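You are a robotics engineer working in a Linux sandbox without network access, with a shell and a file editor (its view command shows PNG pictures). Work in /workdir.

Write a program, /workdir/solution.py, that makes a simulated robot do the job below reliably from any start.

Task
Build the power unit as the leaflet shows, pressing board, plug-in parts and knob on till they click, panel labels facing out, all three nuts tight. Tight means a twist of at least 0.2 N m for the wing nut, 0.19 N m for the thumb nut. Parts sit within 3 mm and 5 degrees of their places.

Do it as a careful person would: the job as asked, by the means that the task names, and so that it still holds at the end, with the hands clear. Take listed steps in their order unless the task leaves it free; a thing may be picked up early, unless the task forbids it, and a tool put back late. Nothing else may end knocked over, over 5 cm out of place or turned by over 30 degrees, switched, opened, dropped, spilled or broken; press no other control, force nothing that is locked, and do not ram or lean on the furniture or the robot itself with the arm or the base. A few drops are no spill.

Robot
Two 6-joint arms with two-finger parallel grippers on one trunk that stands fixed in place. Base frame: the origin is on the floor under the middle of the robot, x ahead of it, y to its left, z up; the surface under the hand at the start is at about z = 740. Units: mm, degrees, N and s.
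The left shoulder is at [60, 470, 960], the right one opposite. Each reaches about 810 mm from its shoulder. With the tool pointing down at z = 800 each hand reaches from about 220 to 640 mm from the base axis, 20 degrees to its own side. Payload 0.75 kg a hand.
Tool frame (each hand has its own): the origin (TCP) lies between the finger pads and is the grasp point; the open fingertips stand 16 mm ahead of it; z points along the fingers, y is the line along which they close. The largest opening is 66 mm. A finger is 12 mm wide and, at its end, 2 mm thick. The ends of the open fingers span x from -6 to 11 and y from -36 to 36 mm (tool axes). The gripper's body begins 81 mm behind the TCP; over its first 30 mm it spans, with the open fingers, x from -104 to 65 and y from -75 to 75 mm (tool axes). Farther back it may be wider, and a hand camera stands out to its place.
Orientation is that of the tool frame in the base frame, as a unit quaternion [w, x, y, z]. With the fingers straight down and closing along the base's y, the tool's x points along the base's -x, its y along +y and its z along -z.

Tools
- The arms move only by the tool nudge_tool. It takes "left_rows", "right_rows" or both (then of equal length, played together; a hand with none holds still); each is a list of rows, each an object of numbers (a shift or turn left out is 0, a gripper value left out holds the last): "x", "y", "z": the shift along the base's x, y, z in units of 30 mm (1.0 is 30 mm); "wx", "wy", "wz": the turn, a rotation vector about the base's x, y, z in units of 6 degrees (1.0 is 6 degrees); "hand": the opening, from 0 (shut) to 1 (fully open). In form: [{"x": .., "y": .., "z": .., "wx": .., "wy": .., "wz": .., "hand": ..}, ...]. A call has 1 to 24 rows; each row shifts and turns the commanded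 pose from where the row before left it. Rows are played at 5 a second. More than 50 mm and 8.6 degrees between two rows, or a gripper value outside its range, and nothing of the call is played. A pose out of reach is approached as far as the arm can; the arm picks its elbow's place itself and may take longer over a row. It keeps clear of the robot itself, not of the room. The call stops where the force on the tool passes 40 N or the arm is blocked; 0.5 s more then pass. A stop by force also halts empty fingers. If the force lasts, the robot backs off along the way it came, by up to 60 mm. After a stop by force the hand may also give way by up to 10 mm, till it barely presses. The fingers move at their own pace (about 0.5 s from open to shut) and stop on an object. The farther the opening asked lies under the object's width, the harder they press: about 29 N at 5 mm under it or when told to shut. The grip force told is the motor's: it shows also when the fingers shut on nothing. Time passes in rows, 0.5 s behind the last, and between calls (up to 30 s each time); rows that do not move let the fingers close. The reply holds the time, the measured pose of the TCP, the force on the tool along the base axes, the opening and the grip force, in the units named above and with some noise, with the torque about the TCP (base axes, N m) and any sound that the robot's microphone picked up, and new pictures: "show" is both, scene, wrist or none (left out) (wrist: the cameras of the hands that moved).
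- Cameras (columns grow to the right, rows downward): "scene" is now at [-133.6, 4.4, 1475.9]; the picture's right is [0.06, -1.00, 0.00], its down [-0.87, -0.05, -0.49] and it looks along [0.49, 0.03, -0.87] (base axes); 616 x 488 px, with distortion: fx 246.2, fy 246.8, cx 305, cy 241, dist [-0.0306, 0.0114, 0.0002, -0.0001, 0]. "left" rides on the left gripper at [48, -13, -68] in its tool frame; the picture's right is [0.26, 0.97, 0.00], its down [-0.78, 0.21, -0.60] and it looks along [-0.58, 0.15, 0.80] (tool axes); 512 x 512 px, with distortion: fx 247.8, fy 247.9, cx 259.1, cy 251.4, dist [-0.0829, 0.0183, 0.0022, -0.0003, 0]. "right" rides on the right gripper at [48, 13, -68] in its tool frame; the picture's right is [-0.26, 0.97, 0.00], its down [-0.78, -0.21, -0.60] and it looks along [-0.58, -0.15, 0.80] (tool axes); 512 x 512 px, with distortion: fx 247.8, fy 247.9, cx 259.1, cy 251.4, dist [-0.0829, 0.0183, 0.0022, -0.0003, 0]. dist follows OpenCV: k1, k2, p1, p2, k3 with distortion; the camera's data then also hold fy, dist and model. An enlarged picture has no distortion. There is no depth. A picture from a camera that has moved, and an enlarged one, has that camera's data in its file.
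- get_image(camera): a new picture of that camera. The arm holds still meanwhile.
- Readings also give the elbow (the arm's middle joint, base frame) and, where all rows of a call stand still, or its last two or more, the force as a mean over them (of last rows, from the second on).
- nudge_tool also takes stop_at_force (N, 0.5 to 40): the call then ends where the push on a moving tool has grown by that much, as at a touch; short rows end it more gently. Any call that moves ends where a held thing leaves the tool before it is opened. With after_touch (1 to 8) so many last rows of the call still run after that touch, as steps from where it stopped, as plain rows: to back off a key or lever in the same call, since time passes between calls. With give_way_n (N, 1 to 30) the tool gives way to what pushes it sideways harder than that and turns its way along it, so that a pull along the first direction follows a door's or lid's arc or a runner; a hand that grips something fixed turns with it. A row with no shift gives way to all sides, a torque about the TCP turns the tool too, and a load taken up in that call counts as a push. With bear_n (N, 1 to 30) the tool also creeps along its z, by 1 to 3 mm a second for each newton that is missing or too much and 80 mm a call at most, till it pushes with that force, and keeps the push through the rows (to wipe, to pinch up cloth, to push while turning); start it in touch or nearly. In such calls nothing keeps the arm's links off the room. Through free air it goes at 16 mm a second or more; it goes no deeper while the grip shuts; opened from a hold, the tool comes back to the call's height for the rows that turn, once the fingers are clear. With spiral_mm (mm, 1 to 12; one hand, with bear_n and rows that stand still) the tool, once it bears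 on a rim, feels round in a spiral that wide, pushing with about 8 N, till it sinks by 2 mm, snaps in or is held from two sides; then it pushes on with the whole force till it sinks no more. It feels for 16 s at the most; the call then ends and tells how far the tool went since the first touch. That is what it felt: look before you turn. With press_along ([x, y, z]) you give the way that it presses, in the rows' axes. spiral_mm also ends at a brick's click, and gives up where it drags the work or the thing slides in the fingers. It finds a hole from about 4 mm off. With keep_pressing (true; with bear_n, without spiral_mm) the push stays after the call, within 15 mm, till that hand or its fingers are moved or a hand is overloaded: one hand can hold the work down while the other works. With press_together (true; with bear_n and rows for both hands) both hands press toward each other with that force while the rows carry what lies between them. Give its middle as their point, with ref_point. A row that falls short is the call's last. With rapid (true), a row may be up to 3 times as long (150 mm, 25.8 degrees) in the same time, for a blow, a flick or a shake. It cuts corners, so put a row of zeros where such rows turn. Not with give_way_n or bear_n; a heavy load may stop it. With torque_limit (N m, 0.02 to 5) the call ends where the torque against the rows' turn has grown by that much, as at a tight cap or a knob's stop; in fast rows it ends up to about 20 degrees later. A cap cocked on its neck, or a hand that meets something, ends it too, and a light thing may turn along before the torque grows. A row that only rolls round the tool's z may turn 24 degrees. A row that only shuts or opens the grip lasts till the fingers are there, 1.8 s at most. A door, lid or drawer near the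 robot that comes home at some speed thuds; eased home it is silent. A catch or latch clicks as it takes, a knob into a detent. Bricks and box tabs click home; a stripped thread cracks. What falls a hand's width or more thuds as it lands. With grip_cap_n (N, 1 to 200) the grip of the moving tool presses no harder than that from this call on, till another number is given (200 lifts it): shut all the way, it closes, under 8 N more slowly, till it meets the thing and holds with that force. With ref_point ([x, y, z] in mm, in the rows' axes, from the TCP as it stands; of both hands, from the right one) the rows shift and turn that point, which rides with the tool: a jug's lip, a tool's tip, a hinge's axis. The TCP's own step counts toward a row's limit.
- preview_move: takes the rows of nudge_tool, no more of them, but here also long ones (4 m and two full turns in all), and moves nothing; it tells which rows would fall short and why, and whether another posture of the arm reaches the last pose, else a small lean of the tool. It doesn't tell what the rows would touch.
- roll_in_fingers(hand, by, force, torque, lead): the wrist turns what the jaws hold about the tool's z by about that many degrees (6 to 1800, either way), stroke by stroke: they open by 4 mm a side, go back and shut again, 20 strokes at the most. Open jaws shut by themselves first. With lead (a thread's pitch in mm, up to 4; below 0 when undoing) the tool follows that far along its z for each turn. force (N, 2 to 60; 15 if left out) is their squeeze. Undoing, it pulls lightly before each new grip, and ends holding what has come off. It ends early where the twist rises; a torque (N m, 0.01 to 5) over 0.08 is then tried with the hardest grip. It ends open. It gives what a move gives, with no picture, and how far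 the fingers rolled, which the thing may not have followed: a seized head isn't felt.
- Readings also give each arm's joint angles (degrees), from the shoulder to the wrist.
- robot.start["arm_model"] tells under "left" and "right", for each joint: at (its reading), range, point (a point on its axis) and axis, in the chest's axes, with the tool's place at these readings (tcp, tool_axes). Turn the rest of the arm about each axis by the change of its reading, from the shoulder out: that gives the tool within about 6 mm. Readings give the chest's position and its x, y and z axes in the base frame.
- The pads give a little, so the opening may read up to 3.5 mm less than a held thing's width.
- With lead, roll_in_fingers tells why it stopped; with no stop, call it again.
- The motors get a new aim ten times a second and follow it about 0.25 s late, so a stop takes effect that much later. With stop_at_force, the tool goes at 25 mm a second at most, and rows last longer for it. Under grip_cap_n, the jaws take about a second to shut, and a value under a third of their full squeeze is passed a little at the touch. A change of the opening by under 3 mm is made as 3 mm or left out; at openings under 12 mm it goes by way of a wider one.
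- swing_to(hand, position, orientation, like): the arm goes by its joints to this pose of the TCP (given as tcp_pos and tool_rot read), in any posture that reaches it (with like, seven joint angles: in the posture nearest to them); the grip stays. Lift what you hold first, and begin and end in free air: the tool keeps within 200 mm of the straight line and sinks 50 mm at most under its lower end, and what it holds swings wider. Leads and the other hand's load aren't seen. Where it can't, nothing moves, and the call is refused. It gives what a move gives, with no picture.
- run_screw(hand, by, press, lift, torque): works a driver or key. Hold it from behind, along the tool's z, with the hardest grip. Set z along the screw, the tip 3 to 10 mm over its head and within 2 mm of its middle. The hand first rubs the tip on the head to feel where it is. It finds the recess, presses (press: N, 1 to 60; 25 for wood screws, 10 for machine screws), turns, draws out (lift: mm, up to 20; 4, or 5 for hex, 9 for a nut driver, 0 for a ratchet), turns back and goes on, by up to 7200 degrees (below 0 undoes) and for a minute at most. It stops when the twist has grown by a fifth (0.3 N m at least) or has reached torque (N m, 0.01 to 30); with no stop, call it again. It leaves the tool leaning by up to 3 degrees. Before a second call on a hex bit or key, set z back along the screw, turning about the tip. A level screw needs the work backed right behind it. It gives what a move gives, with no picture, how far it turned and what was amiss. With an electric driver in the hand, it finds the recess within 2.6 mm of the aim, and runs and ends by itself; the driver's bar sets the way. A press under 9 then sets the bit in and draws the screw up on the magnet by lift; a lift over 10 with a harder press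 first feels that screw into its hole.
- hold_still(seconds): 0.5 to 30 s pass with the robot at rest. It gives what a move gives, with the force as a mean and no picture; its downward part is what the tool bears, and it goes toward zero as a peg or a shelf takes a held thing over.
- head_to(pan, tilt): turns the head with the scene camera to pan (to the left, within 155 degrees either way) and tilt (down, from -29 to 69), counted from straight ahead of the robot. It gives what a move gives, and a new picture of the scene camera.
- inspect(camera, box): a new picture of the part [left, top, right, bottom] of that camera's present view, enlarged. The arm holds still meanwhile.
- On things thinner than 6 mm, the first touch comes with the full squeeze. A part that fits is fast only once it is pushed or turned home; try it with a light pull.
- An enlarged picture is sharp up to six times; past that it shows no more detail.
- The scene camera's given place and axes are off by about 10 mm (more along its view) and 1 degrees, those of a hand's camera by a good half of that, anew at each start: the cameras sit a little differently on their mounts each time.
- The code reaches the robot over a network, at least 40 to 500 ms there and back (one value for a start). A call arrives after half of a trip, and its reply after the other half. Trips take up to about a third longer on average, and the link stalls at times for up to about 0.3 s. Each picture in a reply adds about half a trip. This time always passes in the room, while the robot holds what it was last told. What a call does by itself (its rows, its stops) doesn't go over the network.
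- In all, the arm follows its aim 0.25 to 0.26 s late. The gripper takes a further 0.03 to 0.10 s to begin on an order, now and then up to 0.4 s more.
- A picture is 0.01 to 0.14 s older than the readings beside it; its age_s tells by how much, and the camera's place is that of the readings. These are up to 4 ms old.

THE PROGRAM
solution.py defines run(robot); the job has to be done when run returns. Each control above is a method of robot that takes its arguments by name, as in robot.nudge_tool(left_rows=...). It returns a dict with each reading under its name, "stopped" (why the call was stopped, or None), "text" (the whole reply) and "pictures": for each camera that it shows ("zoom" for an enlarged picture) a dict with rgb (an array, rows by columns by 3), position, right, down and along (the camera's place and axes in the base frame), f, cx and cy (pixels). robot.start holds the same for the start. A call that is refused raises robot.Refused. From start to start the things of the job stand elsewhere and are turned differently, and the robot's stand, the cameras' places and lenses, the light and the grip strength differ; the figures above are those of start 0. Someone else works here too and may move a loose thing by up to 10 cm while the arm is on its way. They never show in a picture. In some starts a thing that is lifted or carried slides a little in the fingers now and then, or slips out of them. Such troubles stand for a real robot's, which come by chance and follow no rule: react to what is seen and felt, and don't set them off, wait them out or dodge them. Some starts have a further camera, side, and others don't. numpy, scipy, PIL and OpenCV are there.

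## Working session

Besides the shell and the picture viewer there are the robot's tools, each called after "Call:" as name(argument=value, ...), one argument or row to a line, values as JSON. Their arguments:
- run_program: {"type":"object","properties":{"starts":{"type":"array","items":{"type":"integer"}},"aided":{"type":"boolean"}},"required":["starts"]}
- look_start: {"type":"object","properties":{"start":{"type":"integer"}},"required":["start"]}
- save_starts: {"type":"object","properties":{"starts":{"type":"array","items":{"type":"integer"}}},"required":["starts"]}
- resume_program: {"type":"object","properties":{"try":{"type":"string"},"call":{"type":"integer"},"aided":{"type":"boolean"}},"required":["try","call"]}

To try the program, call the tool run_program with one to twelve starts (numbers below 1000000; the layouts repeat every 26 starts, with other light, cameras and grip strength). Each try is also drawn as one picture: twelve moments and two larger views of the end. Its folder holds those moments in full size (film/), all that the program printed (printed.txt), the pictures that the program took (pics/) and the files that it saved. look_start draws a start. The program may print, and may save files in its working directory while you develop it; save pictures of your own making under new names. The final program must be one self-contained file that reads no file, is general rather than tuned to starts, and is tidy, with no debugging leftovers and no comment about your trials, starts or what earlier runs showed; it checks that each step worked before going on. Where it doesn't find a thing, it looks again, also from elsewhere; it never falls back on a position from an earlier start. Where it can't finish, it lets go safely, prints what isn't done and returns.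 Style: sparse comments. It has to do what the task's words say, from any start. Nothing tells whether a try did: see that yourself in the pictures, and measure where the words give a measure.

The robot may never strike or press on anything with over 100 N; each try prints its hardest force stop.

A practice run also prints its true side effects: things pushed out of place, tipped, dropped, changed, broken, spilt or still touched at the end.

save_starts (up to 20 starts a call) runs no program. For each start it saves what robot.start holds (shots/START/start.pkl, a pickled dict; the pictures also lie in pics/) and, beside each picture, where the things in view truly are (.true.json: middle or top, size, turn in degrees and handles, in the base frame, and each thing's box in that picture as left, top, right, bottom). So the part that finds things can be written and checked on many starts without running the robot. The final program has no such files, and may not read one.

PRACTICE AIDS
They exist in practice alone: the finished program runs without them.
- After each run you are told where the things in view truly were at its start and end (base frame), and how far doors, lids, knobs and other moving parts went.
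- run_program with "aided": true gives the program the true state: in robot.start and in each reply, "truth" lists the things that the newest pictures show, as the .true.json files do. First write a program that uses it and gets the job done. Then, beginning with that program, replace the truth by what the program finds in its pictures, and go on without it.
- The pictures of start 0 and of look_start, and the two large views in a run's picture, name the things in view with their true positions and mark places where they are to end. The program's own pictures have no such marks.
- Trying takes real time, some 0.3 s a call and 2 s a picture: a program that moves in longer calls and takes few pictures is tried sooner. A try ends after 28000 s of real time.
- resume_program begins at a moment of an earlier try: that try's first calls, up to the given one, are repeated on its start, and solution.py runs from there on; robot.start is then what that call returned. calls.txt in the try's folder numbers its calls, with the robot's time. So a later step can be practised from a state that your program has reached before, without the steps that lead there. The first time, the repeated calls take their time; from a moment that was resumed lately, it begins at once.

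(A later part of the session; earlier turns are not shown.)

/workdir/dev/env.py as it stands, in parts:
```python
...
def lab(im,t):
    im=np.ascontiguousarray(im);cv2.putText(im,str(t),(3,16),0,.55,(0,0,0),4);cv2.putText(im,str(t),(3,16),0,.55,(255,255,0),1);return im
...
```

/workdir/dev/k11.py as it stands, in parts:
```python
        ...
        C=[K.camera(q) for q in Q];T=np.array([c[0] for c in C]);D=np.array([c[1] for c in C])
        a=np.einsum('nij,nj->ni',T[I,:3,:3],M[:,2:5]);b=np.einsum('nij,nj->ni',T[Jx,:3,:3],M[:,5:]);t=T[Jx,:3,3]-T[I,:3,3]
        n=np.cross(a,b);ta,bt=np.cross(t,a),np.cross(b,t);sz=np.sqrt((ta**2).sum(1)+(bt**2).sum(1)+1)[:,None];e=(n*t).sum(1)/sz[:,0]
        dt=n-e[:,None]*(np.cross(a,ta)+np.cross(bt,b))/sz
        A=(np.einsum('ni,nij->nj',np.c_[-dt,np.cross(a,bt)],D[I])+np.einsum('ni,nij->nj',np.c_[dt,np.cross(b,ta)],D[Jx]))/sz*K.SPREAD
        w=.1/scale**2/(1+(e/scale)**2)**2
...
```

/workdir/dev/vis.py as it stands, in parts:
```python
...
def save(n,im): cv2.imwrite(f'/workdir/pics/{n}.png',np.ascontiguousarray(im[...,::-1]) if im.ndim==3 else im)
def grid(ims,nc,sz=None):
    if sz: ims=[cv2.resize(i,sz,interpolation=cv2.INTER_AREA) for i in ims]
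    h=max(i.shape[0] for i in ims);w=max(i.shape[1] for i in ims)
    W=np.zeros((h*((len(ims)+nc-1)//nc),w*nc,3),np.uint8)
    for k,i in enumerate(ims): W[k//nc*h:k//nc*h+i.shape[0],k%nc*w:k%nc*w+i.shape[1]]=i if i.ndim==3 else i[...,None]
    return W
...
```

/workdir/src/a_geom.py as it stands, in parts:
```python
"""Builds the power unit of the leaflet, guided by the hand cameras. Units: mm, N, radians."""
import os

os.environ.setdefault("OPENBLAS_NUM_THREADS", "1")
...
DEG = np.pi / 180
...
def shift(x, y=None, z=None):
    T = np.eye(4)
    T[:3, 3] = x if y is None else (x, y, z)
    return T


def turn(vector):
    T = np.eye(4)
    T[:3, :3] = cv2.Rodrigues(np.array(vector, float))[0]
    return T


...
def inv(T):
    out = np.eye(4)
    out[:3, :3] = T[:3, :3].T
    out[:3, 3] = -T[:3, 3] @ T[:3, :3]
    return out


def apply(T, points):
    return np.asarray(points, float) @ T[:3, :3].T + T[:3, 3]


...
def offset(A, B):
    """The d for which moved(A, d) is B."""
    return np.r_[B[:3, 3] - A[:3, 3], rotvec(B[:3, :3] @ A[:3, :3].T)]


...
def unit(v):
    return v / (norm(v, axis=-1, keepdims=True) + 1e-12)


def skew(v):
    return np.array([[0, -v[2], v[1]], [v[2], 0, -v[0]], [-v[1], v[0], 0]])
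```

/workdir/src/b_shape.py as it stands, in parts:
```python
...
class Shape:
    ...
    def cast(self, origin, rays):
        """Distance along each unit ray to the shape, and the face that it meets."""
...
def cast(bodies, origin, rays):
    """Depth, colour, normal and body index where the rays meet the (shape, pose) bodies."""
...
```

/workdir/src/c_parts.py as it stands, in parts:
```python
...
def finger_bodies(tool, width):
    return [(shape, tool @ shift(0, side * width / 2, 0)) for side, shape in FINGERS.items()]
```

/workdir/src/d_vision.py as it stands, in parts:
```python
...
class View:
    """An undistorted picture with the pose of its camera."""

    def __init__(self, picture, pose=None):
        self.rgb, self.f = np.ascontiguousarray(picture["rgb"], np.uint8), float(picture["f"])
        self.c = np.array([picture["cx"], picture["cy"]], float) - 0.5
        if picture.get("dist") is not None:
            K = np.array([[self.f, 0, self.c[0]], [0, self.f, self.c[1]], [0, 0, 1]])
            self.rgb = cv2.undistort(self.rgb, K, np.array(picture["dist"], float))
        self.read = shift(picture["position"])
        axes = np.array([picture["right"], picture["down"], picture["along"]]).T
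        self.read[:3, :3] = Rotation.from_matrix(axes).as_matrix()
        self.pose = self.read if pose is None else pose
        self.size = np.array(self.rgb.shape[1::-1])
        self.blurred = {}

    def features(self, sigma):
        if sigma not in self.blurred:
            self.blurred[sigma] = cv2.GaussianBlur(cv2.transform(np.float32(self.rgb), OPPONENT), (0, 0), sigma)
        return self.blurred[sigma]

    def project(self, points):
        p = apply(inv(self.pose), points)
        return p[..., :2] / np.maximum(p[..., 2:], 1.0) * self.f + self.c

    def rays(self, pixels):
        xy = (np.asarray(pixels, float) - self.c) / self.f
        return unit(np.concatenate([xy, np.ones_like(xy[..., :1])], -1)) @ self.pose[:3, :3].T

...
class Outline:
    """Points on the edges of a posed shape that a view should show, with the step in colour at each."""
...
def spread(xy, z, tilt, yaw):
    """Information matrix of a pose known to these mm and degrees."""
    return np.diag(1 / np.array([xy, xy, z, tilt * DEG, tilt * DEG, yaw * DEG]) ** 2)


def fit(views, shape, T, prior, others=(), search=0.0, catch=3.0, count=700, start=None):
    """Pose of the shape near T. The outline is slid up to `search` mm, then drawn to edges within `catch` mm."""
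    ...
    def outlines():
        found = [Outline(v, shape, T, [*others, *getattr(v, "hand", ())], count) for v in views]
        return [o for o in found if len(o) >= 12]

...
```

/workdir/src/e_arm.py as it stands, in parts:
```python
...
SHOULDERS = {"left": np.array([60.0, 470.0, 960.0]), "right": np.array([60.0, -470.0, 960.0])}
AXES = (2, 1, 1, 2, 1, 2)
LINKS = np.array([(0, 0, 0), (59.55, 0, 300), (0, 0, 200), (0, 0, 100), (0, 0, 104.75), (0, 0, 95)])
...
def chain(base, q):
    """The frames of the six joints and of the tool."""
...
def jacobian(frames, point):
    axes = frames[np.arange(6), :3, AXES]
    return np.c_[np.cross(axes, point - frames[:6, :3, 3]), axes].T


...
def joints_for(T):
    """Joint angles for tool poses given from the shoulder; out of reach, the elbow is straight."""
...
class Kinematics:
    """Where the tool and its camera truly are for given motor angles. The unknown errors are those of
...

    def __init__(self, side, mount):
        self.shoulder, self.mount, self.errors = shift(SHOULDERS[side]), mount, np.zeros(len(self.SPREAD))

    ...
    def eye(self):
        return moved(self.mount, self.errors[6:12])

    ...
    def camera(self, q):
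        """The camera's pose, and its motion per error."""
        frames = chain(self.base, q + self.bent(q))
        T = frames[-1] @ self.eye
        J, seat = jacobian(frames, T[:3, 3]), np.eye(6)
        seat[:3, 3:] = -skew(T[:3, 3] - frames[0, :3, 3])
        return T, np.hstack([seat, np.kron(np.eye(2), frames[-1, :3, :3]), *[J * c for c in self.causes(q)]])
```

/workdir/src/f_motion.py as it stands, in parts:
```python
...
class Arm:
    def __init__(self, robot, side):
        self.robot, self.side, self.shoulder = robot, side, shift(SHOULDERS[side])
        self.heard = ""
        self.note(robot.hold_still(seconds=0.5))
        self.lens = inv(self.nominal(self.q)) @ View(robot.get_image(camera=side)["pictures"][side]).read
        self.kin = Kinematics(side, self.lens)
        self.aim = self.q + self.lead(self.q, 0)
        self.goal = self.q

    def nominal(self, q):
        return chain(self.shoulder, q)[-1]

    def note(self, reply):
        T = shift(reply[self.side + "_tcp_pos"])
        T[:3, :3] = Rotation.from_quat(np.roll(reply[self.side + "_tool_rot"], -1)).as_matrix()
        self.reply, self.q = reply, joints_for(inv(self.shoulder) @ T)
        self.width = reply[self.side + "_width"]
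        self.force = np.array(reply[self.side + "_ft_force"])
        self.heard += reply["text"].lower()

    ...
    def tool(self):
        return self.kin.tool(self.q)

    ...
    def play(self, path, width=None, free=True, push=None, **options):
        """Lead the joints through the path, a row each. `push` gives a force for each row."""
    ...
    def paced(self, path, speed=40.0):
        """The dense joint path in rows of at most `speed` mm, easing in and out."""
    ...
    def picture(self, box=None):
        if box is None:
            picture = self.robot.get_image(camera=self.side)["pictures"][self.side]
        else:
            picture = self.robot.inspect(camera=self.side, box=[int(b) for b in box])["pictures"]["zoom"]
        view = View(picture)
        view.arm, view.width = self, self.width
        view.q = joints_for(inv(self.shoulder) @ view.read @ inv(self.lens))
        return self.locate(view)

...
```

```bash
cd /workdir; python3 - <<'EOF'
s=open('src/f_motion.py').read()
s=s.replace('''        self.note(robot.hold_still(seconds=0.5))
        self.lens = inv(self.nominal(self.q)) @ View(robot.get_image(camera=side)["pictures"][side]).read
        self.kin = Kinematics(side, self.lens)
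''','''        self.note(robot.start)
        self.kin = Kinematics(side)
''')
s=s.replace('''        T = shift(reply[self.side + "_tcp_pos"])
        T[:3, :3] = Rotation.from_quat(np.roll(reply[self.side + "_tool_rot"], -1)).as_matrix()
        self.reply, self.q = reply, joints_for(inv(self.shoulder) @ T)
''','''        q = np.delete(reply[self.side + "_joint angles"], 2) * DEG
        q[[0, 3, 5]] *= -1 if self.side == "left" else 1
        frames = chain(self.shoulder, q)
        J = jacobian(frames, frames[-1, :3, 3])[:3]
        miss = reply[self.side + "_tcp_pos"] - frames[-1, :3, 3]
        self.reply, self.q = reply, q + J.T @ np.linalg.solve(J @ J.T + 250 ** 2 * np.eye(3), miss)
''')
s=s.replace("inv(self.lens)","inv(MOUNTS[self.side])")
open('src/f_motion.py','w').write(s)
s=open('src/e_arm.py').read()
s=s.replace('''AXES = (2''','''MOUNTS = {"left": shift(47.52, -12.33, -68.22) @ turn((-0.54383, -0.41802, 1.26411)),
          "right": shift(48.38, 12.69, -67.25) @ turn((-0.4474, -0.58219, 1.7591))}
AXES = (2''')
s=s.replace('''    def __init__(self, side, mount):
        self.shoulder, self.mount, self.errors = shift(SHOULDERS[side]), mount,''','''    def __init__(self, side):
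        self.shoulder, self.mount, self.errors = shift(SHOULDERS[side]), MOUNTS[side],''')
open('src/e_arm.py','w').write(s)
EOF
cat > dev/v1.py <<'EOF'
exec(open('/workdir/dev/env.py').read())
LOOKOUTS={'right':[(25, 20, 80, 10, 95, 40), (55, 5, 90, 10, 70, 135), (35, 10, 115, 40, 50, 115), (-15, 5, 115, 50, 55, 65), (45, 20, 70, -15, 105, -90), (55, 45, 55, -30, 75, -75), (50, 20, 95, -40, 40, -90), (50, 35, 60, -30, 70, -150), (45, 5, 115, -35, 60, -160), (30, 15, 80, -15, 65, -155), (25, 10, 90, -35, 65, -150)],
'left':[(-55, 5, 95, 0, 85, -65), (-25, 15, 85, -5, 100, -15), (-30, 20, 85, 10, 55, -35), (-60, 50, 45, 20, 100, -120), (20, 10, 90, -5, 60, -145), (30, -5, 95, 0, 65, -140), (-5, 5, 120, -60, 45, -100), (10, 20, 100, -10, 90, 5), (15, 15, 80, 5, 105, 25), (10, -5, 120, 30, 60, 85), (5, 15, 90, 25, 75, 115), (-30, 10, 110, 45, 55, 130), (-50, 0, 125, 50, 35, 60), (-55, 45, 50, 25, 80, 90)]}
PARK=np.array([0,-20,115,0,85,0])*DEG
if __name__=='__main__':
    body=np.array([(x,y,z) for x in(-110,65) for y in(-82,82) for z in(-75,-135)]+[(0,36,16),(0,-36,16)])
    for s,L in LOOKOUTS.items():
        K=Kinematics(s);L=[PARK/DEG]+L+[PARK/DEG];b=np.vstack([apply(K.tool(q*DEG),body) for a,c in zip(L,L[1:]) for q in np.linspace(a,c,20)])
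        print(b[:,2].min(),(b[:,0]-.25*(b[:,2]-740)).max(),b[:,0].min())
    print([(r['left_tcp_pos'],r['right_tcp_pos']) for r in [pickle.load(open(f'shots/{s}/start.pkl','rb')) for s in range(0,28,3)]])
EOF
python3 dev/v1.py
cat > solution.py <<'EOF'
exec(open('/workdir/dev/v1.py').read().split("if __name__")[0])
def run(robot):
    A={s:Arm(robot,s) for s in SHOULDERS};log=[];t0=time.time()
    def go(a,q,w=None):
        s=a.play(a.paced(np.linspace(a.q,q,20)),w)
        if s: print('STOP',s)
    go(A['right'],PARK)
    for side,a in A.items():
        for i,q in enumerate(LOOKOUTS[side]):
            q=np.array(q)*DEG;go(a,q,(66,66,45,66,20)[i%5]);v=a.picture()
            log.append(dict(side=side,jpg=cv2.imencode('.png',v.rgb)[1],f=v.f,c=v.c,read=v.read,q=v.q,width=v.width,goal=q,qr=a.q,t=a.reply['time']))
        if side=='left': go(a,PARK)
    pickle.dump(log,open('log.pkl','wb'));print(time.time()-t0)
EOF
```

```text
880.5870947445703 512.7361994216126 191.25318998753062
879.2450394486169 572.1859304449686 191.33210330700152
[([258.5, 129.6, 1095.4], [377.9, -175.0, 996.1]), ([286.9, 23.4, 1040.7], [316.9, -272.2, 1068.2]), ([343.3, 79.0, 967.8], [301.8, -184.1, 1074.4]), ([352.1, -6.1, 966.4], [460.5, -378.8, 1000.7]), ([360.5, 210.4, 1031.2], [277.3, -78.8, 1061.1]), ([335.8, 109.0, 1033.2], [332.6, -117.2, 1036.6]), ([316.8, 156.2, 1052.4], [314.9, -159.2, 1064.0]), ([312.4, 166.1, 1068.1], [262.6, -118.9, 1065.9]), ([351.1, 20.9, 1003.9], [387.4, -265.0, 1073.9]), ([339.6, 94.5, 967.9], [382.5, -278.1, 1012.2])]
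```

Call:
run_program(
  starts=[18],
)

```text
start 18: the program ran to its end; ended at 79 s after 53 calls; force stops 0; side effects: none; picture: runs/017_start18/film.png
truly, at the start (base frame, mm): unit chassis middle [485.0, 267.0, 781.0], turned -83.0 degrees; white transformer seat middle [249.0, 358.0, 747.0], turned 154.0 degrees; ring transformer middle [286.0, 263.0, 755.0], turned -88.0 degrees; clamp disc middle [205.0, -28.0, 744.0], turned 129.0 degrees; case fan middle [617.0, -126.0, 765.0], turned 140.0 degrees; white front panel middle [490.0, 555.0, 775.0], turned -90.0 degrees; black rear panel middle [530.0, 555.0, 775.0], turned -90.0 degrees; unit lid middle [332.0, 626.0, 753.0], turned 112.0 degrees; main board middle [491.0, 15.0, 752.0], turned -84.0 degrees; blue capacitor middle [303.0, 119.0, 752.0], turned -13.0 degrees; blue capacitor middle [371.0, 19.0, 752.0], turned -64.0 degrees; yellow choke middle [543.0, -244.0, 751.0], turned -172.0 degrees; red relay middle [304.0, -66.0, 751.0], turned -142.0 degrees; black heat sink middle [600.0, 26.0, 756.0], turned -86.0 degrees; white fuse middle [276.0, 25.0, 755.0], turned -90.0 degrees; white fuse middle [312.0, 25.0, 755.0], turned -90.0 degrees
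truly, at the end (base frame, mm): unit chassis middle [485.0, 267.0, 781.0], turned -83.0 degrees; white transformer seat middle [249.0, 358.0, 747.0], turned 154.0 degrees; ring transformer middle [286.0, 263.0, 755.0], turned -88.0 degrees; clamp disc middle [205.0, -28.0, 744.0], turned 129.0 degrees; case fan middle [617.0, -126.0, 765.0], turned 140.0 degrees; white front panel middle [490.0, 555.0, 775.0], turned -90.0 degrees; black rear panel middle [530.0, 555.0, 775.0], turned -90.0 degrees; unit lid middle [332.0, 626.0, 753.0], turned 112.0 degrees; main board middle [491.0, 15.0, 752.0], turned -84.0 degrees; blue capacitor middle [303.0, 119.0, 752.0], turned -13.0 degrees; blue capacitor middle [371.0, 19.0, 752.0], turned -64.0 degrees; yellow choke middle [543.0, -244.0, 751.0], turned -172.0 degrees; red relay middle [304.0, -66.0, 751.0], turned -142.0 degrees; black heat sink middle [600.0, 26.0, 756.0], turned -86.0 degrees; white fuse middle [276.0, 25.0, 755.0], turned -90.0 degrees; white fuse middle [312.0, 25.0, 755.0], turned -90.0 degrees
61.79548478126526
```

```bash
cd /workdir; sed -i 's/(20, 10, 90, -5, 60, -145), (30, -5, 95, 0, 65, -140), (-5, 5, 120, -60, 45, -100),/(-5, 5, 120, -60, 45, -100), (20, 10, 90, -5, 60, -145), (30, -5, 95, 0, 65, -140),/' dev/v1.py; python3 dev/v1.py | head -2
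```

```text
880.5870947445703 512.7361994216126 191.25318998753062
873.5136432369793 524.5872404512681 191.33210330700152
```

Call:
run_program(
  starts=[5,12,20,4,9,24,1],
  aided=true,
)

```text
start 5: the program ran to its end; ended at 88 s after 53 calls; force stops 0; side effects: none; picture: runs/018_start5/film.png
truly, at the start (base frame, mm): unit chassis middle [592.0, 146.0, 781.0], turned 99.0 degrees; white transformer seat middle [365.0, 280.0, 747.0], turned -98.0 degrees; ring transformer middle [417.0, 108.0, 755.0], turned -58.0 degrees; clamp disc middle [508.0, -133.0, 744.0], turned 85.0 degrees; case fan middle [383.0, -162.0, 765.0], turned -42.0 degrees; white front panel middle [590.0, 455.0, 775.0], turned -90.0 degrees; black rear panel middle [630.0, 455.0, 775.0], turned -90.0 degrees; unit lid middle [440.0, 475.0, 753.0], turned 88.0 degrees; main board middle [631.0, -112.0, 752.0], turned -83.0 degrees; blue capacitor middle [390.0, -280.0, 752.0], turned 151.0 degrees; yellow choke middle [473.0, -41.0, 751.0], turned -140.0 degrees; red relay middle [362.0, 28.0, 751.0], turned -75.0 degrees; black heat sink middle [691.0, -235.0, 756.0], turned -164.0 degrees; white fuse middle [376.0, -75.0, 755.0], turned -90.0 degrees; white fuse middle [412.0, -75.0, 755.0], turned -90.0 degrees; wing nut middle [453.0, -195.0, 747.0], turned -12.0 degrees
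truly, at the end (base frame, mm): unit chassis middle [592.0, 146.0, 781.0], turned 99.0 degrees; ring transformer middle [417.0, 108.0, 755.0], turned -58.0 degrees; clamp disc middle [508.0, -133.0, 744.0], turned 85.0 degrees; case fan middle [383.0, -162.0, 765.0], turned -42.0 degrees; unit lid middle [440.0, 475.0, 753.0], turned 88.0 degrees; main board middle [631.0, -112.0, 752.0], turned -83.0 degrees; blue capacitor middle [390.0, -280.0, 752.0], turned 151.0 degrees; blue capacitor middle [437.0, -334.0, 752.0], turned -165.0 degrees; yellow choke middle [473.0, -41.0, 751.0], turned -140.0 degrees; red relay middle [362.0, 28.0, 751.0], turned -75.0 degrees; black heat sink middle [691.0, -235.0, 756.0], turned -164.0 degrees; white fuse middle [376.0, -75.0, 755.0], turned -90.0 degrees; white fuse middle [412.0, -75.0, 755.0], turned -90.0 degrees; thumb nut middle [518.0, -330.0, 747.0], turned 63.0 degrees; orange knob middle [550.0, -252.0, 749.0], turned 2.0 degrees; green terminal plug middle [409.0, 195.0, 747.0], turned -120.0 degrees
65.49143505096436

start 12: the program ran to its end; ended at 76 s after 53 calls; force stops 0; side effects: none; picture: runs/018_start12/film.png
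truly, at the start (base frame, mm): unit chassis middle [469.0, 244.0, 781.0], turned -178.0 degrees; white transformer seat middle [265.0, 328.0, 747.0], turned -109.0 degrees; ring transformer middle [268.0, 228.0, 755.0], turned 41.0 degrees; clamp disc middle [251.0, 143.0, 744.0], turned -89.0 degrees; case fan middle [296.0, -119.0, 765.0], turned -66.0 degrees; white front panel middle [490.0, 505.0, 775.0], turned -90.0 degrees; black rear panel middle [530.0, 505.0, 775.0], turned -90.0 degrees; unit lid middle [363.0, 556.0, 753.0], turned -92.0 degrees; main board middle [509.0, -22.0, 752.0], turned -89.0 degrees; blue capacitor middle [389.0, -99.0, 752.0], turned 177.0 degrees; blue capacitor middle [612.0, -233.0, 752.0], turned 154.0 degrees; yellow choke middle [525.0, -261.0, 751.0], turned 102.0 degrees; red relay middle [640.0, -137.0, 751.0], turned 148.0 degrees; black heat sink middle [515.0, -186.0, 756.0], turned 112.0 degrees; white fuse middle [276.0, -25.0, 755.0], turned -90.0 degrees; white fuse middle [312.0, -25.0, 755.0], turned -90.0 degrees
truly, at the end (base frame, mm): unit chassis middle [469.0, 244.0, 781.0], turned -178.0 degrees; white transformer seat middle [265.0, 328.0, 747.0], turned -109.0 degrees; ring transformer middle [268.0, 228.0, 755.0], turned 41.0 degrees; clamp disc middle [251.0, 143.0, 744.0], turned -89.0 degrees; case fan middle [296.0, -119.0, 765.0], turned -66.0 degrees; white front panel middle [490.0, 505.0, 775.0], turned -90.0 degrees; black rear panel middle [530.0, 505.0, 775.0], turned -90.0 degrees; unit lid middle [363.0, 556.0, 753.0], turned -92.0 degrees; main board middle [509.0, -22.0, 752.0], turned -89.0 degrees; blue capacitor middle [389.0, -99.0, 752.0], turned 177.0 degrees; blue capacitor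 middle [612.0, -233.0, 752.0], turned 154.0 degrees; yellow choke middle [525.0, -261.0, 751.0], turned 102.0 degrees; red relay middle [640.0, -137.0, 751.0], turned 148.0 degrees; black heat sink middle [515.0, -186.0, 756.0], turned 112.0 degrees; white fuse middle [276.0, -25.0, 755.0], turned -90.0 degrees; white fuse middle [312.0, -25.0, 755.0], turned -90.0 degrees
56.79187607765198

start 20: the program ran to its end; ended at 85 s after 53 calls; force stops 0; side effects: none; picture: runs/018_start20/film.png
truly, at the start (base frame, mm): unit chassis middle [502.0, 48.0, 781.0], turned -75.0 degrees; white transformer seat middle [314.0, 243.0, 747.0], turned 58.0 degrees; ring transformer middle [305.0, 50.0, 755.0], turned -101.0 degrees; clamp disc middle [245.0, -65.0, 744.0], turned 123.0 degrees; case fan middle [300.0, -333.0, 765.0], turned -174.0 degrees; white front panel middle [490.0, 355.0, 775.0], turned -90.0 degrees; black rear panel middle [530.0, 355.0, 775.0], turned -90.0 degrees; unit lid middle [345.0, 461.0, 753.0], turned 85.0 degrees; main board middle [562.0, -198.0, 752.0], turned -88.0 degrees; blue capacitor middle [424.0, -246.0, 752.0], turned -2.0 degrees; blue capacitor middle [396.0, -315.0, 752.0], turned 135.0 degrees; yellow choke middle [580.0, -433.0, 751.0], turned 78.0 degrees; red relay middle [694.0, -323.0, 751.0], turned 175.0 degrees; black heat sink middle [366.0, -159.0, 756.0], turned 98.0 degrees; white fuse middle [276.0, -175.0, 755.0], turned -90.0 degrees; white fuse middle [312.0, -175.0, 755.0], turned -90.0 degrees
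truly, at the end (base frame, mm): unit chassis middle [502.0, 48.0, 781.0], turned -75.0 degrees; white transformer seat middle [314.0, 243.0, 747.0], turned 58.0 degrees; ring transformer middle [305.0, 50.0, 755.0], turned -101.0 degrees; clamp disc middle [245.0, -65.0, 744.0], turned 123.0 degrees; case fan middle [300.0, -333.0, 765.0], turned -174.0 degrees; white front panel middle [490.0, 355.0, 775.0], turned -90.0 degrees; black rear panel middle [530.0, 355.0, 775.0], turned -90.0 degrees; unit lid middle [345.0, 461.0, 753.0], turned 85.0 degrees; main board middle [562.0, -198.0, 752.0], turned -88.0 degrees; blue capacitor middle [424.0, -246.0, 752.0], turned -2.0 degrees; blue capacitor middle [396.0, -315.0, 752.0], turned 135.0 degrees; yellow choke middle [580.0, -433.0, 751.0], turned 78.0 degrees; red relay middle [694.0, -323.0, 751.0], turned 175.0 degrees; black heat sink middle [366.0, -159.0, 756.0], turned 98.0 degrees; white fuse middle [276.0, -175.0, 755.0], turned -90.0 degrees; white fuse middle [312.0, -175.0, 755.0], turned -90.0 degrees
64.0619957447052

start 4: the program ran to its end; ended at 76 s after 53 calls; force stops 0; side effects: none; picture: runs/018_start4/film.png
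truly, at the start (base frame, mm): unit chassis middle [448.0, 114.0, 781.0], turned -85.0 degrees; white transformer seat middle [255.0, 197.0, 747.0], turned -101.0 degrees; ring transformer middle [250.0, 118.0, 755.0], turned -170.0 degrees; clamp disc middle [254.0, 32.0, 744.0], turned -88.0 degrees; case fan middle [635.0, -223.0, 765.0], turned -84.0 degrees; white front panel middle [490.0, 405.0, 775.0], turned -90.0 degrees; black rear panel middle [530.0, 405.0, 775.0], turned -90.0 degrees; unit lid middle [346.0, 415.0, 753.0], turned -86.0 degrees; main board middle [510.0, -132.0, 752.0], turned -93.0 degrees; blue capacitor middle [622.0, -13.0, 752.0], turned 37.0 degrees; blue capacitor middle [614.0, -154.0, 752.0], turned -103.0 degrees; yellow choke middle [536.0, -285.0, 751.0], turned 26.0 degrees; red relay middle [406.0, -305.0, 751.0], turned -7.0 degrees; black heat sink middle [275.0, -249.0, 756.0], turned 76.0 degrees; white fuse middle [276.0, -125.0, 755.0], turned -90.0 degrees; white fuse middle [312.0, -125.0, 755.0], turned -90.0 degrees
truly, at the end (base frame, mm): unit chassis middle [448.0, 114.0, 781.0], turned -85.0 degrees; white transformer seat middle [255.0, 197.0, 747.0], turned -101.0 degrees; ring transformer middle [250.0, 118.0, 755.0], turned -170.0 degrees; clamp disc middle [254.0, 32.0, 744.0], turned -88.0 degrees; case fan middle [635.0, -223.0, 765.0], turned -84.0 degrees; white front panel middle [490.0, 405.0, 775.0], turned -90.0 degrees; black rear panel middle [530.0, 405.0, 775.0], turned -90.0 degrees; unit lid middle [346.0, 415.0, 753.0], turned -86.0 degrees; main board middle [510.0, -132.0, 752.0], turned -93.0 degrees; blue capacitor middle [622.0, -13.0, 752.0], turned 37.0 degrees; blue capacitor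 middle [614.0, -154.0, 752.0], turned -103.0 degrees; yellow choke middle [536.0, -285.0, 751.0], turned 26.0 degrees; red relay middle [406.0, -305.0, 751.0], turned -7.0 degrees; black heat sink middle [275.0, -249.0, 756.0], turned 76.0 degrees; white fuse middle [276.0, -125.0, 755.0], turned -90.0 degrees; white fuse middle [312.0, -125.0, 755.0], turned -90.0 degrees
58.4219012260437

start 9: the program ran to its end; ended at 79 s after 53 calls; force stops 0; side effects: none; picture: runs/018_start9/film.png
truly, at the start (base frame, mm): unit chassis middle [496.0, 50.0, 781.0], turned -90.0 degrees; white transformer seat middle [318.0, 218.0, 747.0], turned 15.0 degrees; ring transformer middle [335.0, 76.0, 755.0], turned -90.0 degrees; clamp disc middle [354.0, 1.0, 744.0], turned -142.0 degrees; case fan middle [591.0, -356.0, 765.0], turned 67.0 degrees; white front panel middle [540.0, 355.0, 775.0], turned -90.0 degrees; black rear panel middle [580.0, 355.0, 775.0], turned -90.0 degrees; unit lid middle [377.0, 469.0, 753.0], turned 99.0 degrees; main board middle [587.0, -203.0, 752.0], turned -92.0 degrees; blue capacitor middle [501.0, -333.0, 752.0], turned 150.0 degrees; blue capacitor middle [463.0, -403.0, 752.0], turned -163.0 degrees; yellow choke middle [655.0, -58.0, 751.0], turned -50.0 degrees; red relay middle [291.0, -238.0, 751.0], turned -99.0 degrees; black heat sink middle [750.0, -315.0, 756.0], turned 137.0 degrees; white fuse middle [326.0, -175.0, 755.0], turned -90.0 degrees; white fuse middle [362.0, -175.0, 755.0], turned -90.0 degrees
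truly, at the end (base frame, mm): unit chassis middle [496.0, 50.0, 781.0], turned -90.0 degrees; white transformer seat middle [318.0, 218.0, 747.0], turned 15.0 degrees; ring transformer middle [335.0, 76.0, 755.0], turned -90.0 degrees; clamp disc middle [354.0, 1.0, 744.0], turned -142.0 degrees; case fan middle [591.0, -356.0, 765.0], turned 67.0 degrees; white front panel middle [540.0, 355.0, 775.0], turned -90.0 degrees; black rear panel middle [580.0, 355.0, 775.0], turned -90.0 degrees; unit lid middle [377.0, 469.0, 753.0], turned 99.0 degrees; main board middle [587.0, -203.0, 752.0], turned -92.0 degrees; blue capacitor middle [501.0, -333.0, 752.0], turned 150.0 degrees; blue capacitor middle [463.0, -403.0, 752.0], turned -163.0 degrees; yellow choke middle [655.0, -58.0, 751.0], turned -50.0 degrees; red relay middle [291.0, -238.0, 751.0], turned -99.0 degrees; black heat sink middle [750.0, -315.0, 756.0], turned 137.0 degrees; white fuse middle [326.0, -175.0, 755.0], turned -90.0 degrees; white fuse middle [362.0, -175.0, 755.0], turned -90.0 degrees
59.38311290740967

start 24: the program ran to its end; ended at 85 s after 53 calls; force stops 0; side effects: none; picture: runs/018_start24/film.png
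truly, at the start (base frame, mm): unit chassis middle [481.0, 72.0, 781.0], turned 8.0 degrees; white transformer seat middle [386.0, 234.0, 747.0], turned -90.0 degrees; ring transformer middle [276.0, 81.0, 755.0], turned -19.0 degrees; clamp disc middle [474.0, 233.0, 744.0], turned -111.0 degrees; case fan middle [406.0, -215.0, 765.0], turned 96.0 degrees; white front panel middle [490.0, 405.0, 775.0], turned -90.0 degrees; black rear panel middle [530.0, 405.0, 775.0], turned -90.0 degrees; unit lid middle [323.0, 425.0, 753.0], turned -79.0 degrees; main board middle [515.0, -133.0, 752.0], turned -92.0 degrees; blue capacitor middle [538.0, -389.0, 752.0], turned -106.0 degrees; blue capacitor middle [283.0, -368.0, 752.0], turned 91.0 degrees; yellow choke middle [443.0, -398.0, 751.0], turned 74.0 degrees; red relay middle [365.0, -280.0, 751.0], turned 96.0 degrees; black heat sink middle [577.0, -270.0, 756.0], turned -39.0 degrees; white fuse middle [276.0, -125.0, 755.0], turned -90.0 degrees; white fuse middle [312.0, -125.0, 755.0], turned -90.0 degrees
truly, at the end (base frame, mm): unit chassis middle [481.0, 72.0, 781.0], turned 8.0 degrees; white transformer seat middle [386.0, 234.0, 747.0], turned -90.0 degrees; ring transformer middle [276.0, 81.0, 755.0], turned -19.0 degrees; clamp disc middle [474.0, 233.0, 744.0], turned -111.0 degrees; case fan middle [406.0, -215.0, 765.0], turned 96.0 degrees; white front panel middle [490.0, 405.0, 775.0], turned -90.0 degrees; black rear panel middle [530.0, 405.0, 775.0], turned -90.0 degrees; unit lid middle [323.0, 425.0, 753.0], turned -79.0 degrees; main board middle [515.0, -133.0, 752.0], turned -92.0 degrees; blue capacitor middle [538.0, -389.0, 752.0], turned -106.0 degrees; blue capacitor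 middle [283.0, -368.0, 752.0], turned 91.0 degrees; yellow choke middle [443.0, -398.0, 751.0], turned 74.0 degrees; red relay middle [365.0, -280.0, 751.0], turned 96.0 degrees; black heat sink middle [577.0, -270.0, 756.0], turned -39.0 degrees; white fuse middle [276.0, -125.0, 755.0], turned -90.0 degrees; white fuse middle [312.0, -125.0, 755.0], turned -90.0 degrees
63.21103000640869

start 1: the program ran to its end; ended at 90 s after 53 calls; force stops 0; side effects: none; picture: runs/018_start1/film.png
truly, at the start (base frame, mm): unit chassis middle [435.0, 113.0, 781.0], turned -93.0 degrees; white transformer seat middle [272.0, 227.0, 747.0], turned 21.0 degrees; ring transformer middle [590.0, 285.0, 755.0], turned 113.0 degrees; clamp disc middle [261.0, -9.0, 744.0], turned 97.0 degrees; case fan middle [512.0, -414.0, 765.0], turned -19.0 degrees; white front panel middle [490.0, 405.0, 775.0], turned -90.0 degrees; black rear panel middle [530.0, 405.0, 775.0], turned -90.0 degrees; unit lid middle [333.0, 426.0, 753.0], turned -91.0 degrees; main board middle [528.0, -149.0, 752.0], turned 31.0 degrees; blue capacitor middle [590.0, 140.0, 752.0], turned 117.0 degrees; blue capacitor middle [257.0, 132.0, 752.0], turned 141.0 degrees; yellow choke middle [239.0, -233.0, 751.0], turned -81.0 degrees; red relay middle [336.0, -290.0, 751.0], turned -131.0 degrees; black heat sink middle [271.0, -359.0, 756.0], turned -137.0 degrees; white fuse middle [276.0, -125.0, 755.0], turned -90.0 degrees; white fuse middle [312.0, -125.0, 755.0], turned -90.0 degrees
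truly, at the end (base frame, mm): unit chassis middle [435.0, 113.0, 781.0], turned -93.0 degrees; white transformer seat middle [272.0, 227.0, 747.0], turned 21.0 degrees; ring transformer middle [590.0, 285.0, 755.0], turned 113.0 degrees; clamp disc middle [261.0, -9.0, 744.0], turned 97.0 degrees; case fan middle [512.0, -414.0, 765.0], turned -19.0 degrees; white front panel middle [490.0, 405.0, 775.0], turned -90.0 degrees; black rear panel middle [530.0, 405.0, 775.0], turned -90.0 degrees; unit lid middle [333.0, 426.0, 753.0], turned -91.0 degrees; main board middle [528.0, -149.0, 752.0], turned 31.0 degrees; blue capacitor middle [590.0, 140.0, 752.0], turned 117.0 degrees; blue capacitor middle [257.0, 132.0, 752.0], turned 141.0 degrees; yellow choke middle [239.0, -233.0, 751.0], turned -81.0 degrees; red relay middle [336.0, -290.0, 751.0], turned -131.0 degrees; black heat sink middle [271.0, -359.0, 756.0], turned -137.0 degrees; white fuse middle [276.0, -125.0, 755.0], turned -90.0 degrees; white fuse middle [312.0, -125.0, 755.0], turned -90.0 degrees
65.77905297279358
```

```bash
cd /workdir; cat > src/g_calibrate.py <<'EOF'


# ---------------------------------------------------------------- learning the arms' errors from pictures

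def finger_mask(view, margin=3):
    """True where the fingers leave the picture free."""
    v, u = np.mgrid[1.5:view.size[1]:4, 1.5:view.size[0]:4]
    free = cast(view.hand, view.pose[:3, 3], view.rays(np.c_[u.ravel(), v.ravel()]))[3] < 0
    free = cv2.erode(np.uint8(free.reshape(u.shape)), np.ones((margin, margin)))
    return cv2.resize(free, tuple(view.size)) > 0


def find_mount(arm, views):
    """Sets the camera's place on the hand by the fingers in its pictures."""
    shapes, alone = {}, []
    for view in views:
        width = round(view.width)
        if width not in shapes:
            shapes[width] = Shape([s.at(T) for shape, T in finger_bodies(np.eye(4), view.width) for s in shape.solids])
        alone.append(view.copy(MOUNTS[arm.side]))
        alone[-1].shape = shapes[width]
    prior = spread(4, 4, 0.5, 0.5)
    lightest = sorted(alone, key=lambda view: -view.rgb[170:].mean())[:3]
    tries = [fit(lightest, lightest[0].shape, shift(depth * MOUNTS[arm.side][:3, 2]), prior, search=14, count=250)
             for depth in (-9, -4.5, 0, 4.5, 9)]
    found = max(tries, key=lambda f: f.score)
    for catch in (2.5, 1):
        found = fit(alone, alone[0].shape, np.eye(4), prior, catch=catch, count=400, start=found.pose)
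    arm.kin.mount = inv(found.pose) @ MOUNTS[arm.side]
    return found.score


def match_features(views):
    """Rows of two view numbers and the rays, in camera axes, to a feature that both show."""
    sift, found, rows = cv2.SIFT_create(900, contrastThreshold=0.02), [], []
    for view in views:
        keys, d = sift.detectAndCompute(cv2.cvtColor(view.rgb, cv2.COLOR_RGB2GRAY), np.uint8(finger_mask(view, 7)))
        pixels = np.array([k.pt for k in keys]).reshape(-1, 2) - 0.25
        d = np.sqrt(d / d.sum(1, keepdims=True)) if len(keys) > 2 else None
        found.append((unit(np.c_[(pixels - view.c) / view.f, np.ones(len(keys))]), d))
    for (i, (rays_i, d_i)), (j, (rays_j, d_j)) in combinations(enumerate(found), 2):
        if d_i is not None and d_j is not None:
            alike = d_i @ d_j.T
            best, (second, first) = alike.argmax(1), np.partition(alike, -2, axis=1)[:, -2:].T
            sure = (1 - first < 0.5 * (1 - second)) & (alike.argmax(0)[best] == np.arange(len(best)))
            rows += [(i, j, *a, *b) for a, b in zip(rays_i[sure], rays_j[best[sure]])]
    return np.array(rows)


def calibrate(arms, views, matches, scales, sightings=()):
    """Adjusts the arms' errors till matched rays meet and sighted things stand on the bench.
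    A sighting is a list of (view number, pose from the camera, information) and the thing's pose."""
    size, arms = len(Kinematics.SPREAD), list(arms)
    unit_error, (i, j) = np.tile(Kinematics.SPREAD, 2), matches[:, :2].T.astype(int)
    crowd = np.bincount(i * len(views) + j)[i * len(views) + j]
    for scale in np.array(scales) * DEG:
        T, D = np.zeros((len(views), 4, 4)), np.zeros((len(views), 6, 2, size))
        for k, view in enumerate(views):
            T[k], D[k, :, arms.index(view.arm)] = view.arm.kin.camera(view.q)
        D = D.reshape(len(views), 6, -1) * unit_error
        a = np.einsum("nij,nj->ni", T[i, :3, :3], matches[:, 2:5])
        b = np.einsum("nij,nj->ni", T[j, :3, :3], matches[:, 5:])
        base = T[j, :3, 3] - T[i, :3, 3]
        normal, ta, bt = np.cross(a, b), np.cross(base, a), np.cross(b, base)
        length = np.sqrt((ta ** 2 + bt ** 2).sum(1, keepdims=True) + 1)
        miss = (normal * base).sum(1, keepdims=True) / length
        slope = normal - miss * (np.cross(a, ta) + np.cross(bt, b)) / length
        A = (np.einsum("ni,nij->nj", np.c_[-slope, np.cross(a, bt)], D[i])
             + np.einsum("ni,nij->nj", np.c_[slope, np.cross(b, ta)], D[j])) / length
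        weighted = A * 0.3 / (1 + crowd[:, None] / 40) / scale ** 2 / (1 + (miss / scale) ** 2) ** 2
        errors = np.concatenate([arm.kin.errors for arm in arms]) / unit_error
        H, g = weighted.T @ A + np.eye(2 * size), weighted.T @ miss[:, 0] + errors
        for seen, pose in sightings:
            h = np.zeros((2 * size + 4, 2 * size + 4))
            for k, relative, info in seen:
                X = T[k] @ relative
                motion = np.vstack([D[k, :3] - skew(X[:3, 3] - T[k, :3, 3]) @ D[k, 3:], D[k, 3:]])
                B = np.c_[motion, offset(pose, X), np.eye(6)[:, (0, 1, 5)]]
                h += B.T @ info @ B
            h = h[:-3, :-3] - h[:-3, -3:] @ np.linalg.solve(h[-3:, -3:] + 1e-3 * np.eye(3), h[-3:, :-3])
            H, g = H + h[:-1, :-1], g + h[:-1, -1]
        for arm, e in zip(arms, np.split((errors - np.linalg.solve(H, g)) * unit_error, 2)):
            arm.kin.errors = e
    for view in views:
        view.arm.locate(view)
    return float(np.mean(abs(miss) < 0.3 * DEG))
EOF
python3 - <<'EOF'
s=open('src/a_geom.py').read()
s=s.replace("import os\n","import copy\nimport heapq\nimport os\nfrom itertools import combinations, product\n")
open('src/a_geom.py','w').write(s)
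s=open('src/d_vision.py').read()
s=s.replace('''    def __init__(self, picture, pose=None):''','''    def __init__(self, picture):''')
s=s.replace('''        self.pose = self.read if pose is None else pose
''','''        self.pose, self.hand, self.shape = self.read, [], None
''')
s=s.replace('''    def features(self, sigma):''','''    def copy(self, pose):
        view = copy.copy(self)
        view.pose, view.hand, view.blurred = pose, [], {}
        return view

    def features(self, sigma):''')
s=s.replace('''[Outline(v, shape, T, [*others, *getattr(v, "hand", ())], count) for v in views]''','''[Outline(v, v.shape or shape, T, [*others, *v.hand], count) for v in views]''')
open('src/d_vision.py','w').write(s)
EOF
cat >> dev/env.py <<'EOF'
class FakeArm:
    def __init__(s,side): s.side=side;s.kin=Kinematics(side);s.shoulder=shift(SHOULDERS[side])
    locate=Arm.locate
def mkview(l,A):
    v=View.__new__(View);v.rgb=cv2.imdecode(l['jpg'],1);v.f,v.c,v.read,v.q,v.width=l['f'],l['c'],l['read'],l['q'],l['width']
    v.size=np.array(v.rgb.shape[1::-1]);v.blurred={};v.shape=None;v.arm=A[l['side']];return v.arm.locate(v)
def packview(v,**k): return dict(side=v.arm.side,jpg=cv2.imencode('.png',v.rgb)[1],f=v.f,c=v.c,read=v.read,q=v.q,width=v.width,**k)
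def survey_data(s):
    L=pickle.load(open(glob.glob(f'/workdir/runs/01[78]_start{s}/log.pkl')[0],'rb'));A={h:FakeArm(h) for h in SHOULDERS}
    try:
        for h,(m,e) in pickle.load(open(f'/workdir/dev/cal{s}.pkl','rb')).items(): A[h].kin.mount,A[h].kin.errors=m,e
    except FileNotFoundError: pass
    return A,[mkview(l,A) for l in L]
U=np.array([1,1,1,57.3,57.3,57.3])
EOF
cat > dev/v5.py <<'EOF'
exec(open('/workdir/dev/env.py').read())
for s in map(int,sys.argv[1:]):
    A,V=survey_data(s);t0=time.time()
    for h,a in A.items():
        a.kin=Kinematics(h);sc=find_mount(a,[v for v in V if v.arm is a]);print(s,h,round(sc,2),offset(MOUNTS[h],a.kin.mount)*U)
    for v in V: v.arm.locate(v)
    t1=time.time();M=match_features(V);t2=time.time();inl=calibrate(A.values(),V,M,[8,6,4,3,2,1,.5,.3,.2,.15,.15])
    print('  ',len(M),round(inl,2),np.diff([t0,t1,t2,time.time()]))
    for h,a in A.items(): print('  ',a.kin.errors[:6]*U,a.kin.errors[6:12]*U,a.kin.errors[12:18]/DEG)
    pickle.dump({h:(a.kin.mount,a.kin.errors) for h,a in A.items()},open(f'dev/cal{s}.pkl','wb'))
EOF
python3 dev/v5.py 18 5 12 20 > /tmp/a & python3 dev/v5.py 4 9 24 1; wait; cat /tmp/a
```

```text
4 left 0.84 [ 9.83  1.6  -6.89  0.16  0.56 -0.45]
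4 right 0.75 [ 1.87 -7.13  2.59  0.48  0.33 -0.54]
   2709 0.51 [1.13 3.2  0.43]
   [-0.24 -0.05 -0.15  0.09 -0.06 -0.1 ] [-0.09  0.03  0.03  0.09 -0.23  0.01] [-1.07 -0.07 -0.07  4.69  1.34  4.72]
   [ 0.24  0.05  0.15  0.01  0.06 -0.06] [-0.09  0.04  0.   -0.1  -0.13 -0.02] [-0.64 -0.07 -0.72  3.04  1.84 -2.29]
9 left 0.86 [-2.87  1.03 -0.99  0.05  0.32  0.1 ]
9 right 0.76 [-4.73  0.52 -4.64 -0.44 -0.26 -0.77]
   2255 0.43 [1.1  2.33 0.37]
   [-0.22 -0.03  0.   -0.02  0.04 -0.06] [-0.07 -0.04 -0.    0.06 -0.05  0.02] [-0.64 -0.21 -0.25  0.75 -1.11  3.65]
   [ 0.22  0.03 -0.    0.01 -0.03 -0.09] [-0.01  0.    0.01 -0.04 -0.03 -0.  ] [-0.95 -0.11 -0.42  1.83  2.01 -0.98]
24 left 0.84 [ 5.41  4.35 -9.56 -0.42  0.13 -0.21]
24 right 0.74 [-7.13 -8.62  4.68 -0.01 -0.42 -0.36]
   2780 0.51 [1.12 3.74 0.57]
   [ 0.2   0.6   0.09 -0.06 -0.07  0.13] [-0.04 -0.03  0.02  0.09 -0.13  0.01] [ 1.4   0.1  -0.1  -4.07 -0.33 -0.22]
   [-0.2  -0.6  -0.09  0.    0.07  0.  ] [-0.06  0.04 -0.01 -0.09 -0.05 -0.01] [ 0.05 -0.03 -0.25  0.92 -1.26 -1.49]
1 left 0.84 [ 0.83 -2.52  0.47 -0.69  0.38  0.21]
1 right 0.78 [-0.89  0.52  3.31  0.37  0.43  0.81]
   3001 0.49 [1.54 2.79 0.38]
   [-0.12 -0.58 -0.1   0.05  0.03 -0.11] [-0.03  0.06  0.04  0.05 -0.14 -0.01] [-1.21  0.13 -0.41  3.58  0.16  1.59]
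   [ 0.12  0.58  0.1   0.02 -0.04  0.03] [-0.11  0.01  0.01 -0.08 -0.14 -0.02] [ 0.33  0.    0.16 -1.69  0.43 -5.5 ]
18 left 0.82 [ 0.53  5.18  0.86 -0.86  0.04 -0.38]
18 right 0.78 [-8.8  -7.63  6.37  0.46  0.11  0.63]
   2567 0.52 [1.07 2.77 0.36]
   [ 0.06  0.07 -0.02  0.04  0.04 -0.  ] [-0.03 -0.05  0.02  0.11 -0.11  0.01] [-0.03 -0.2  -0.12  0.59  1.75  1.67]
   [-0.06 -0.07  0.02 -0.03 -0.05  0.04] [-0.04  0.04 -0.   -0.08 -0.01 -0.01] [ 0.49  0.08 -0.46 -1.05  0.99 -0.77]
5 left 0.8 [-4.65  0.68  5.11 -0.23 -0.67  0.44]
5 right 0.71 [-1.24 -0.9   5.27  0.47  0.21  0.9 ]
   2365 0.46 [1.09 2.52 0.5 ]
   [-0.08  0.17 -0.02  0.02 -0.    0.02] [-0.07 -0.02  0.01  0.08 -0.08  0.01] [ 0.27 -0.35  0.   -1.34 -0.41  1.87]
   [ 0.08 -0.17  0.02 -0.01  0.   -0.08] [-0.06  0.04  0.01 -0.1  -0.13 -0.02] [-0.88 -0.28 -0.06  2.    1.02 -1.71]
12 left 0.83 [ 1.94 -3.28 -1.63  0.19 -0.12 -0.46]
12 right 0.82 [  4.45   0.63 -14.17  -0.16  -0.04   0.71]
   2978 0.51 [1.08 2.67 0.39]
   [ 0.09  0.27  0.02 -0.02 -0.03  0.05] [-0.04  0.06  0.01  0.09 -0.15 -0.  ] [ 0.58  0.34 -0.37 -3.27 -1.45  2.55]
   [-0.09 -0.27 -0.02  0.01  0.03  0.01] [ 0.05  0.08 -0.02 -0.1   0.01 -0.02] [ 0.07  0.09  0.04 -1.7  -0.08 -0.02]
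20 left 0.82 [ 2.39 -0.85 -3.14  0.1   0.25 -0.21]
20 right 0.75 [-0.05  0.45  1.22  0.6   0.55  0.71]
   2552 0.56 [1.02 2.41 0.38]
   [ 0.16 -0.05 -0.08  0.08  0.03  0.01] [-0.11  0.03  0.04  0.07 -0.18 -0.  ] [ 0.08 -0.02 -0.34  0.19  1.44  0.34]
   [-0.16  0.05  0.08 -0.03 -0.03  0.1 ] [-0.09  0.05 -0.   -0.06 -0.1  -0.01] [ 1.08 -0.12  0.07 -3.16 -0.71  1.26]
```

```bash
cd /workdir; cat > dev/v6.py <<'EOF'
exec(open('/workdir/dev/env.py').read())
ims=[]
X,Y=np.mgrid[900:140:-2,950:-600:-2];P=np.stack([X,Y,X*0+741],-1)
for s in map(int,sys.argv[1:]):
    A,V=survey_data(s);St=[]
    for v in V:
        uv=v.project(P).astype(np.float32);d=P-v.pose[:3,3]
        ok=(cv2.remap(np.uint8(finger_mask(v)),uv[...,0],uv[...,1],0)>0)&(d@v.pose[:3,2]>50)&(-d[...,2]/norm(d,axis=-1)>.55)
        im=cv2.remap(v.rgb,uv[...,0],uv[...,1],1).astype(np.float32);im[~ok]=np.nan;St.append(im)
    ims.append(lab(np.uint8(np.nan_to_num(np.nanmedian(St,0))),s))
save('c1',grid(ims,2))
EOF
python3 dev/v6.py 18 5 12 20 4 9 24 1 2>/dev/null
```

```text
(no output)
```

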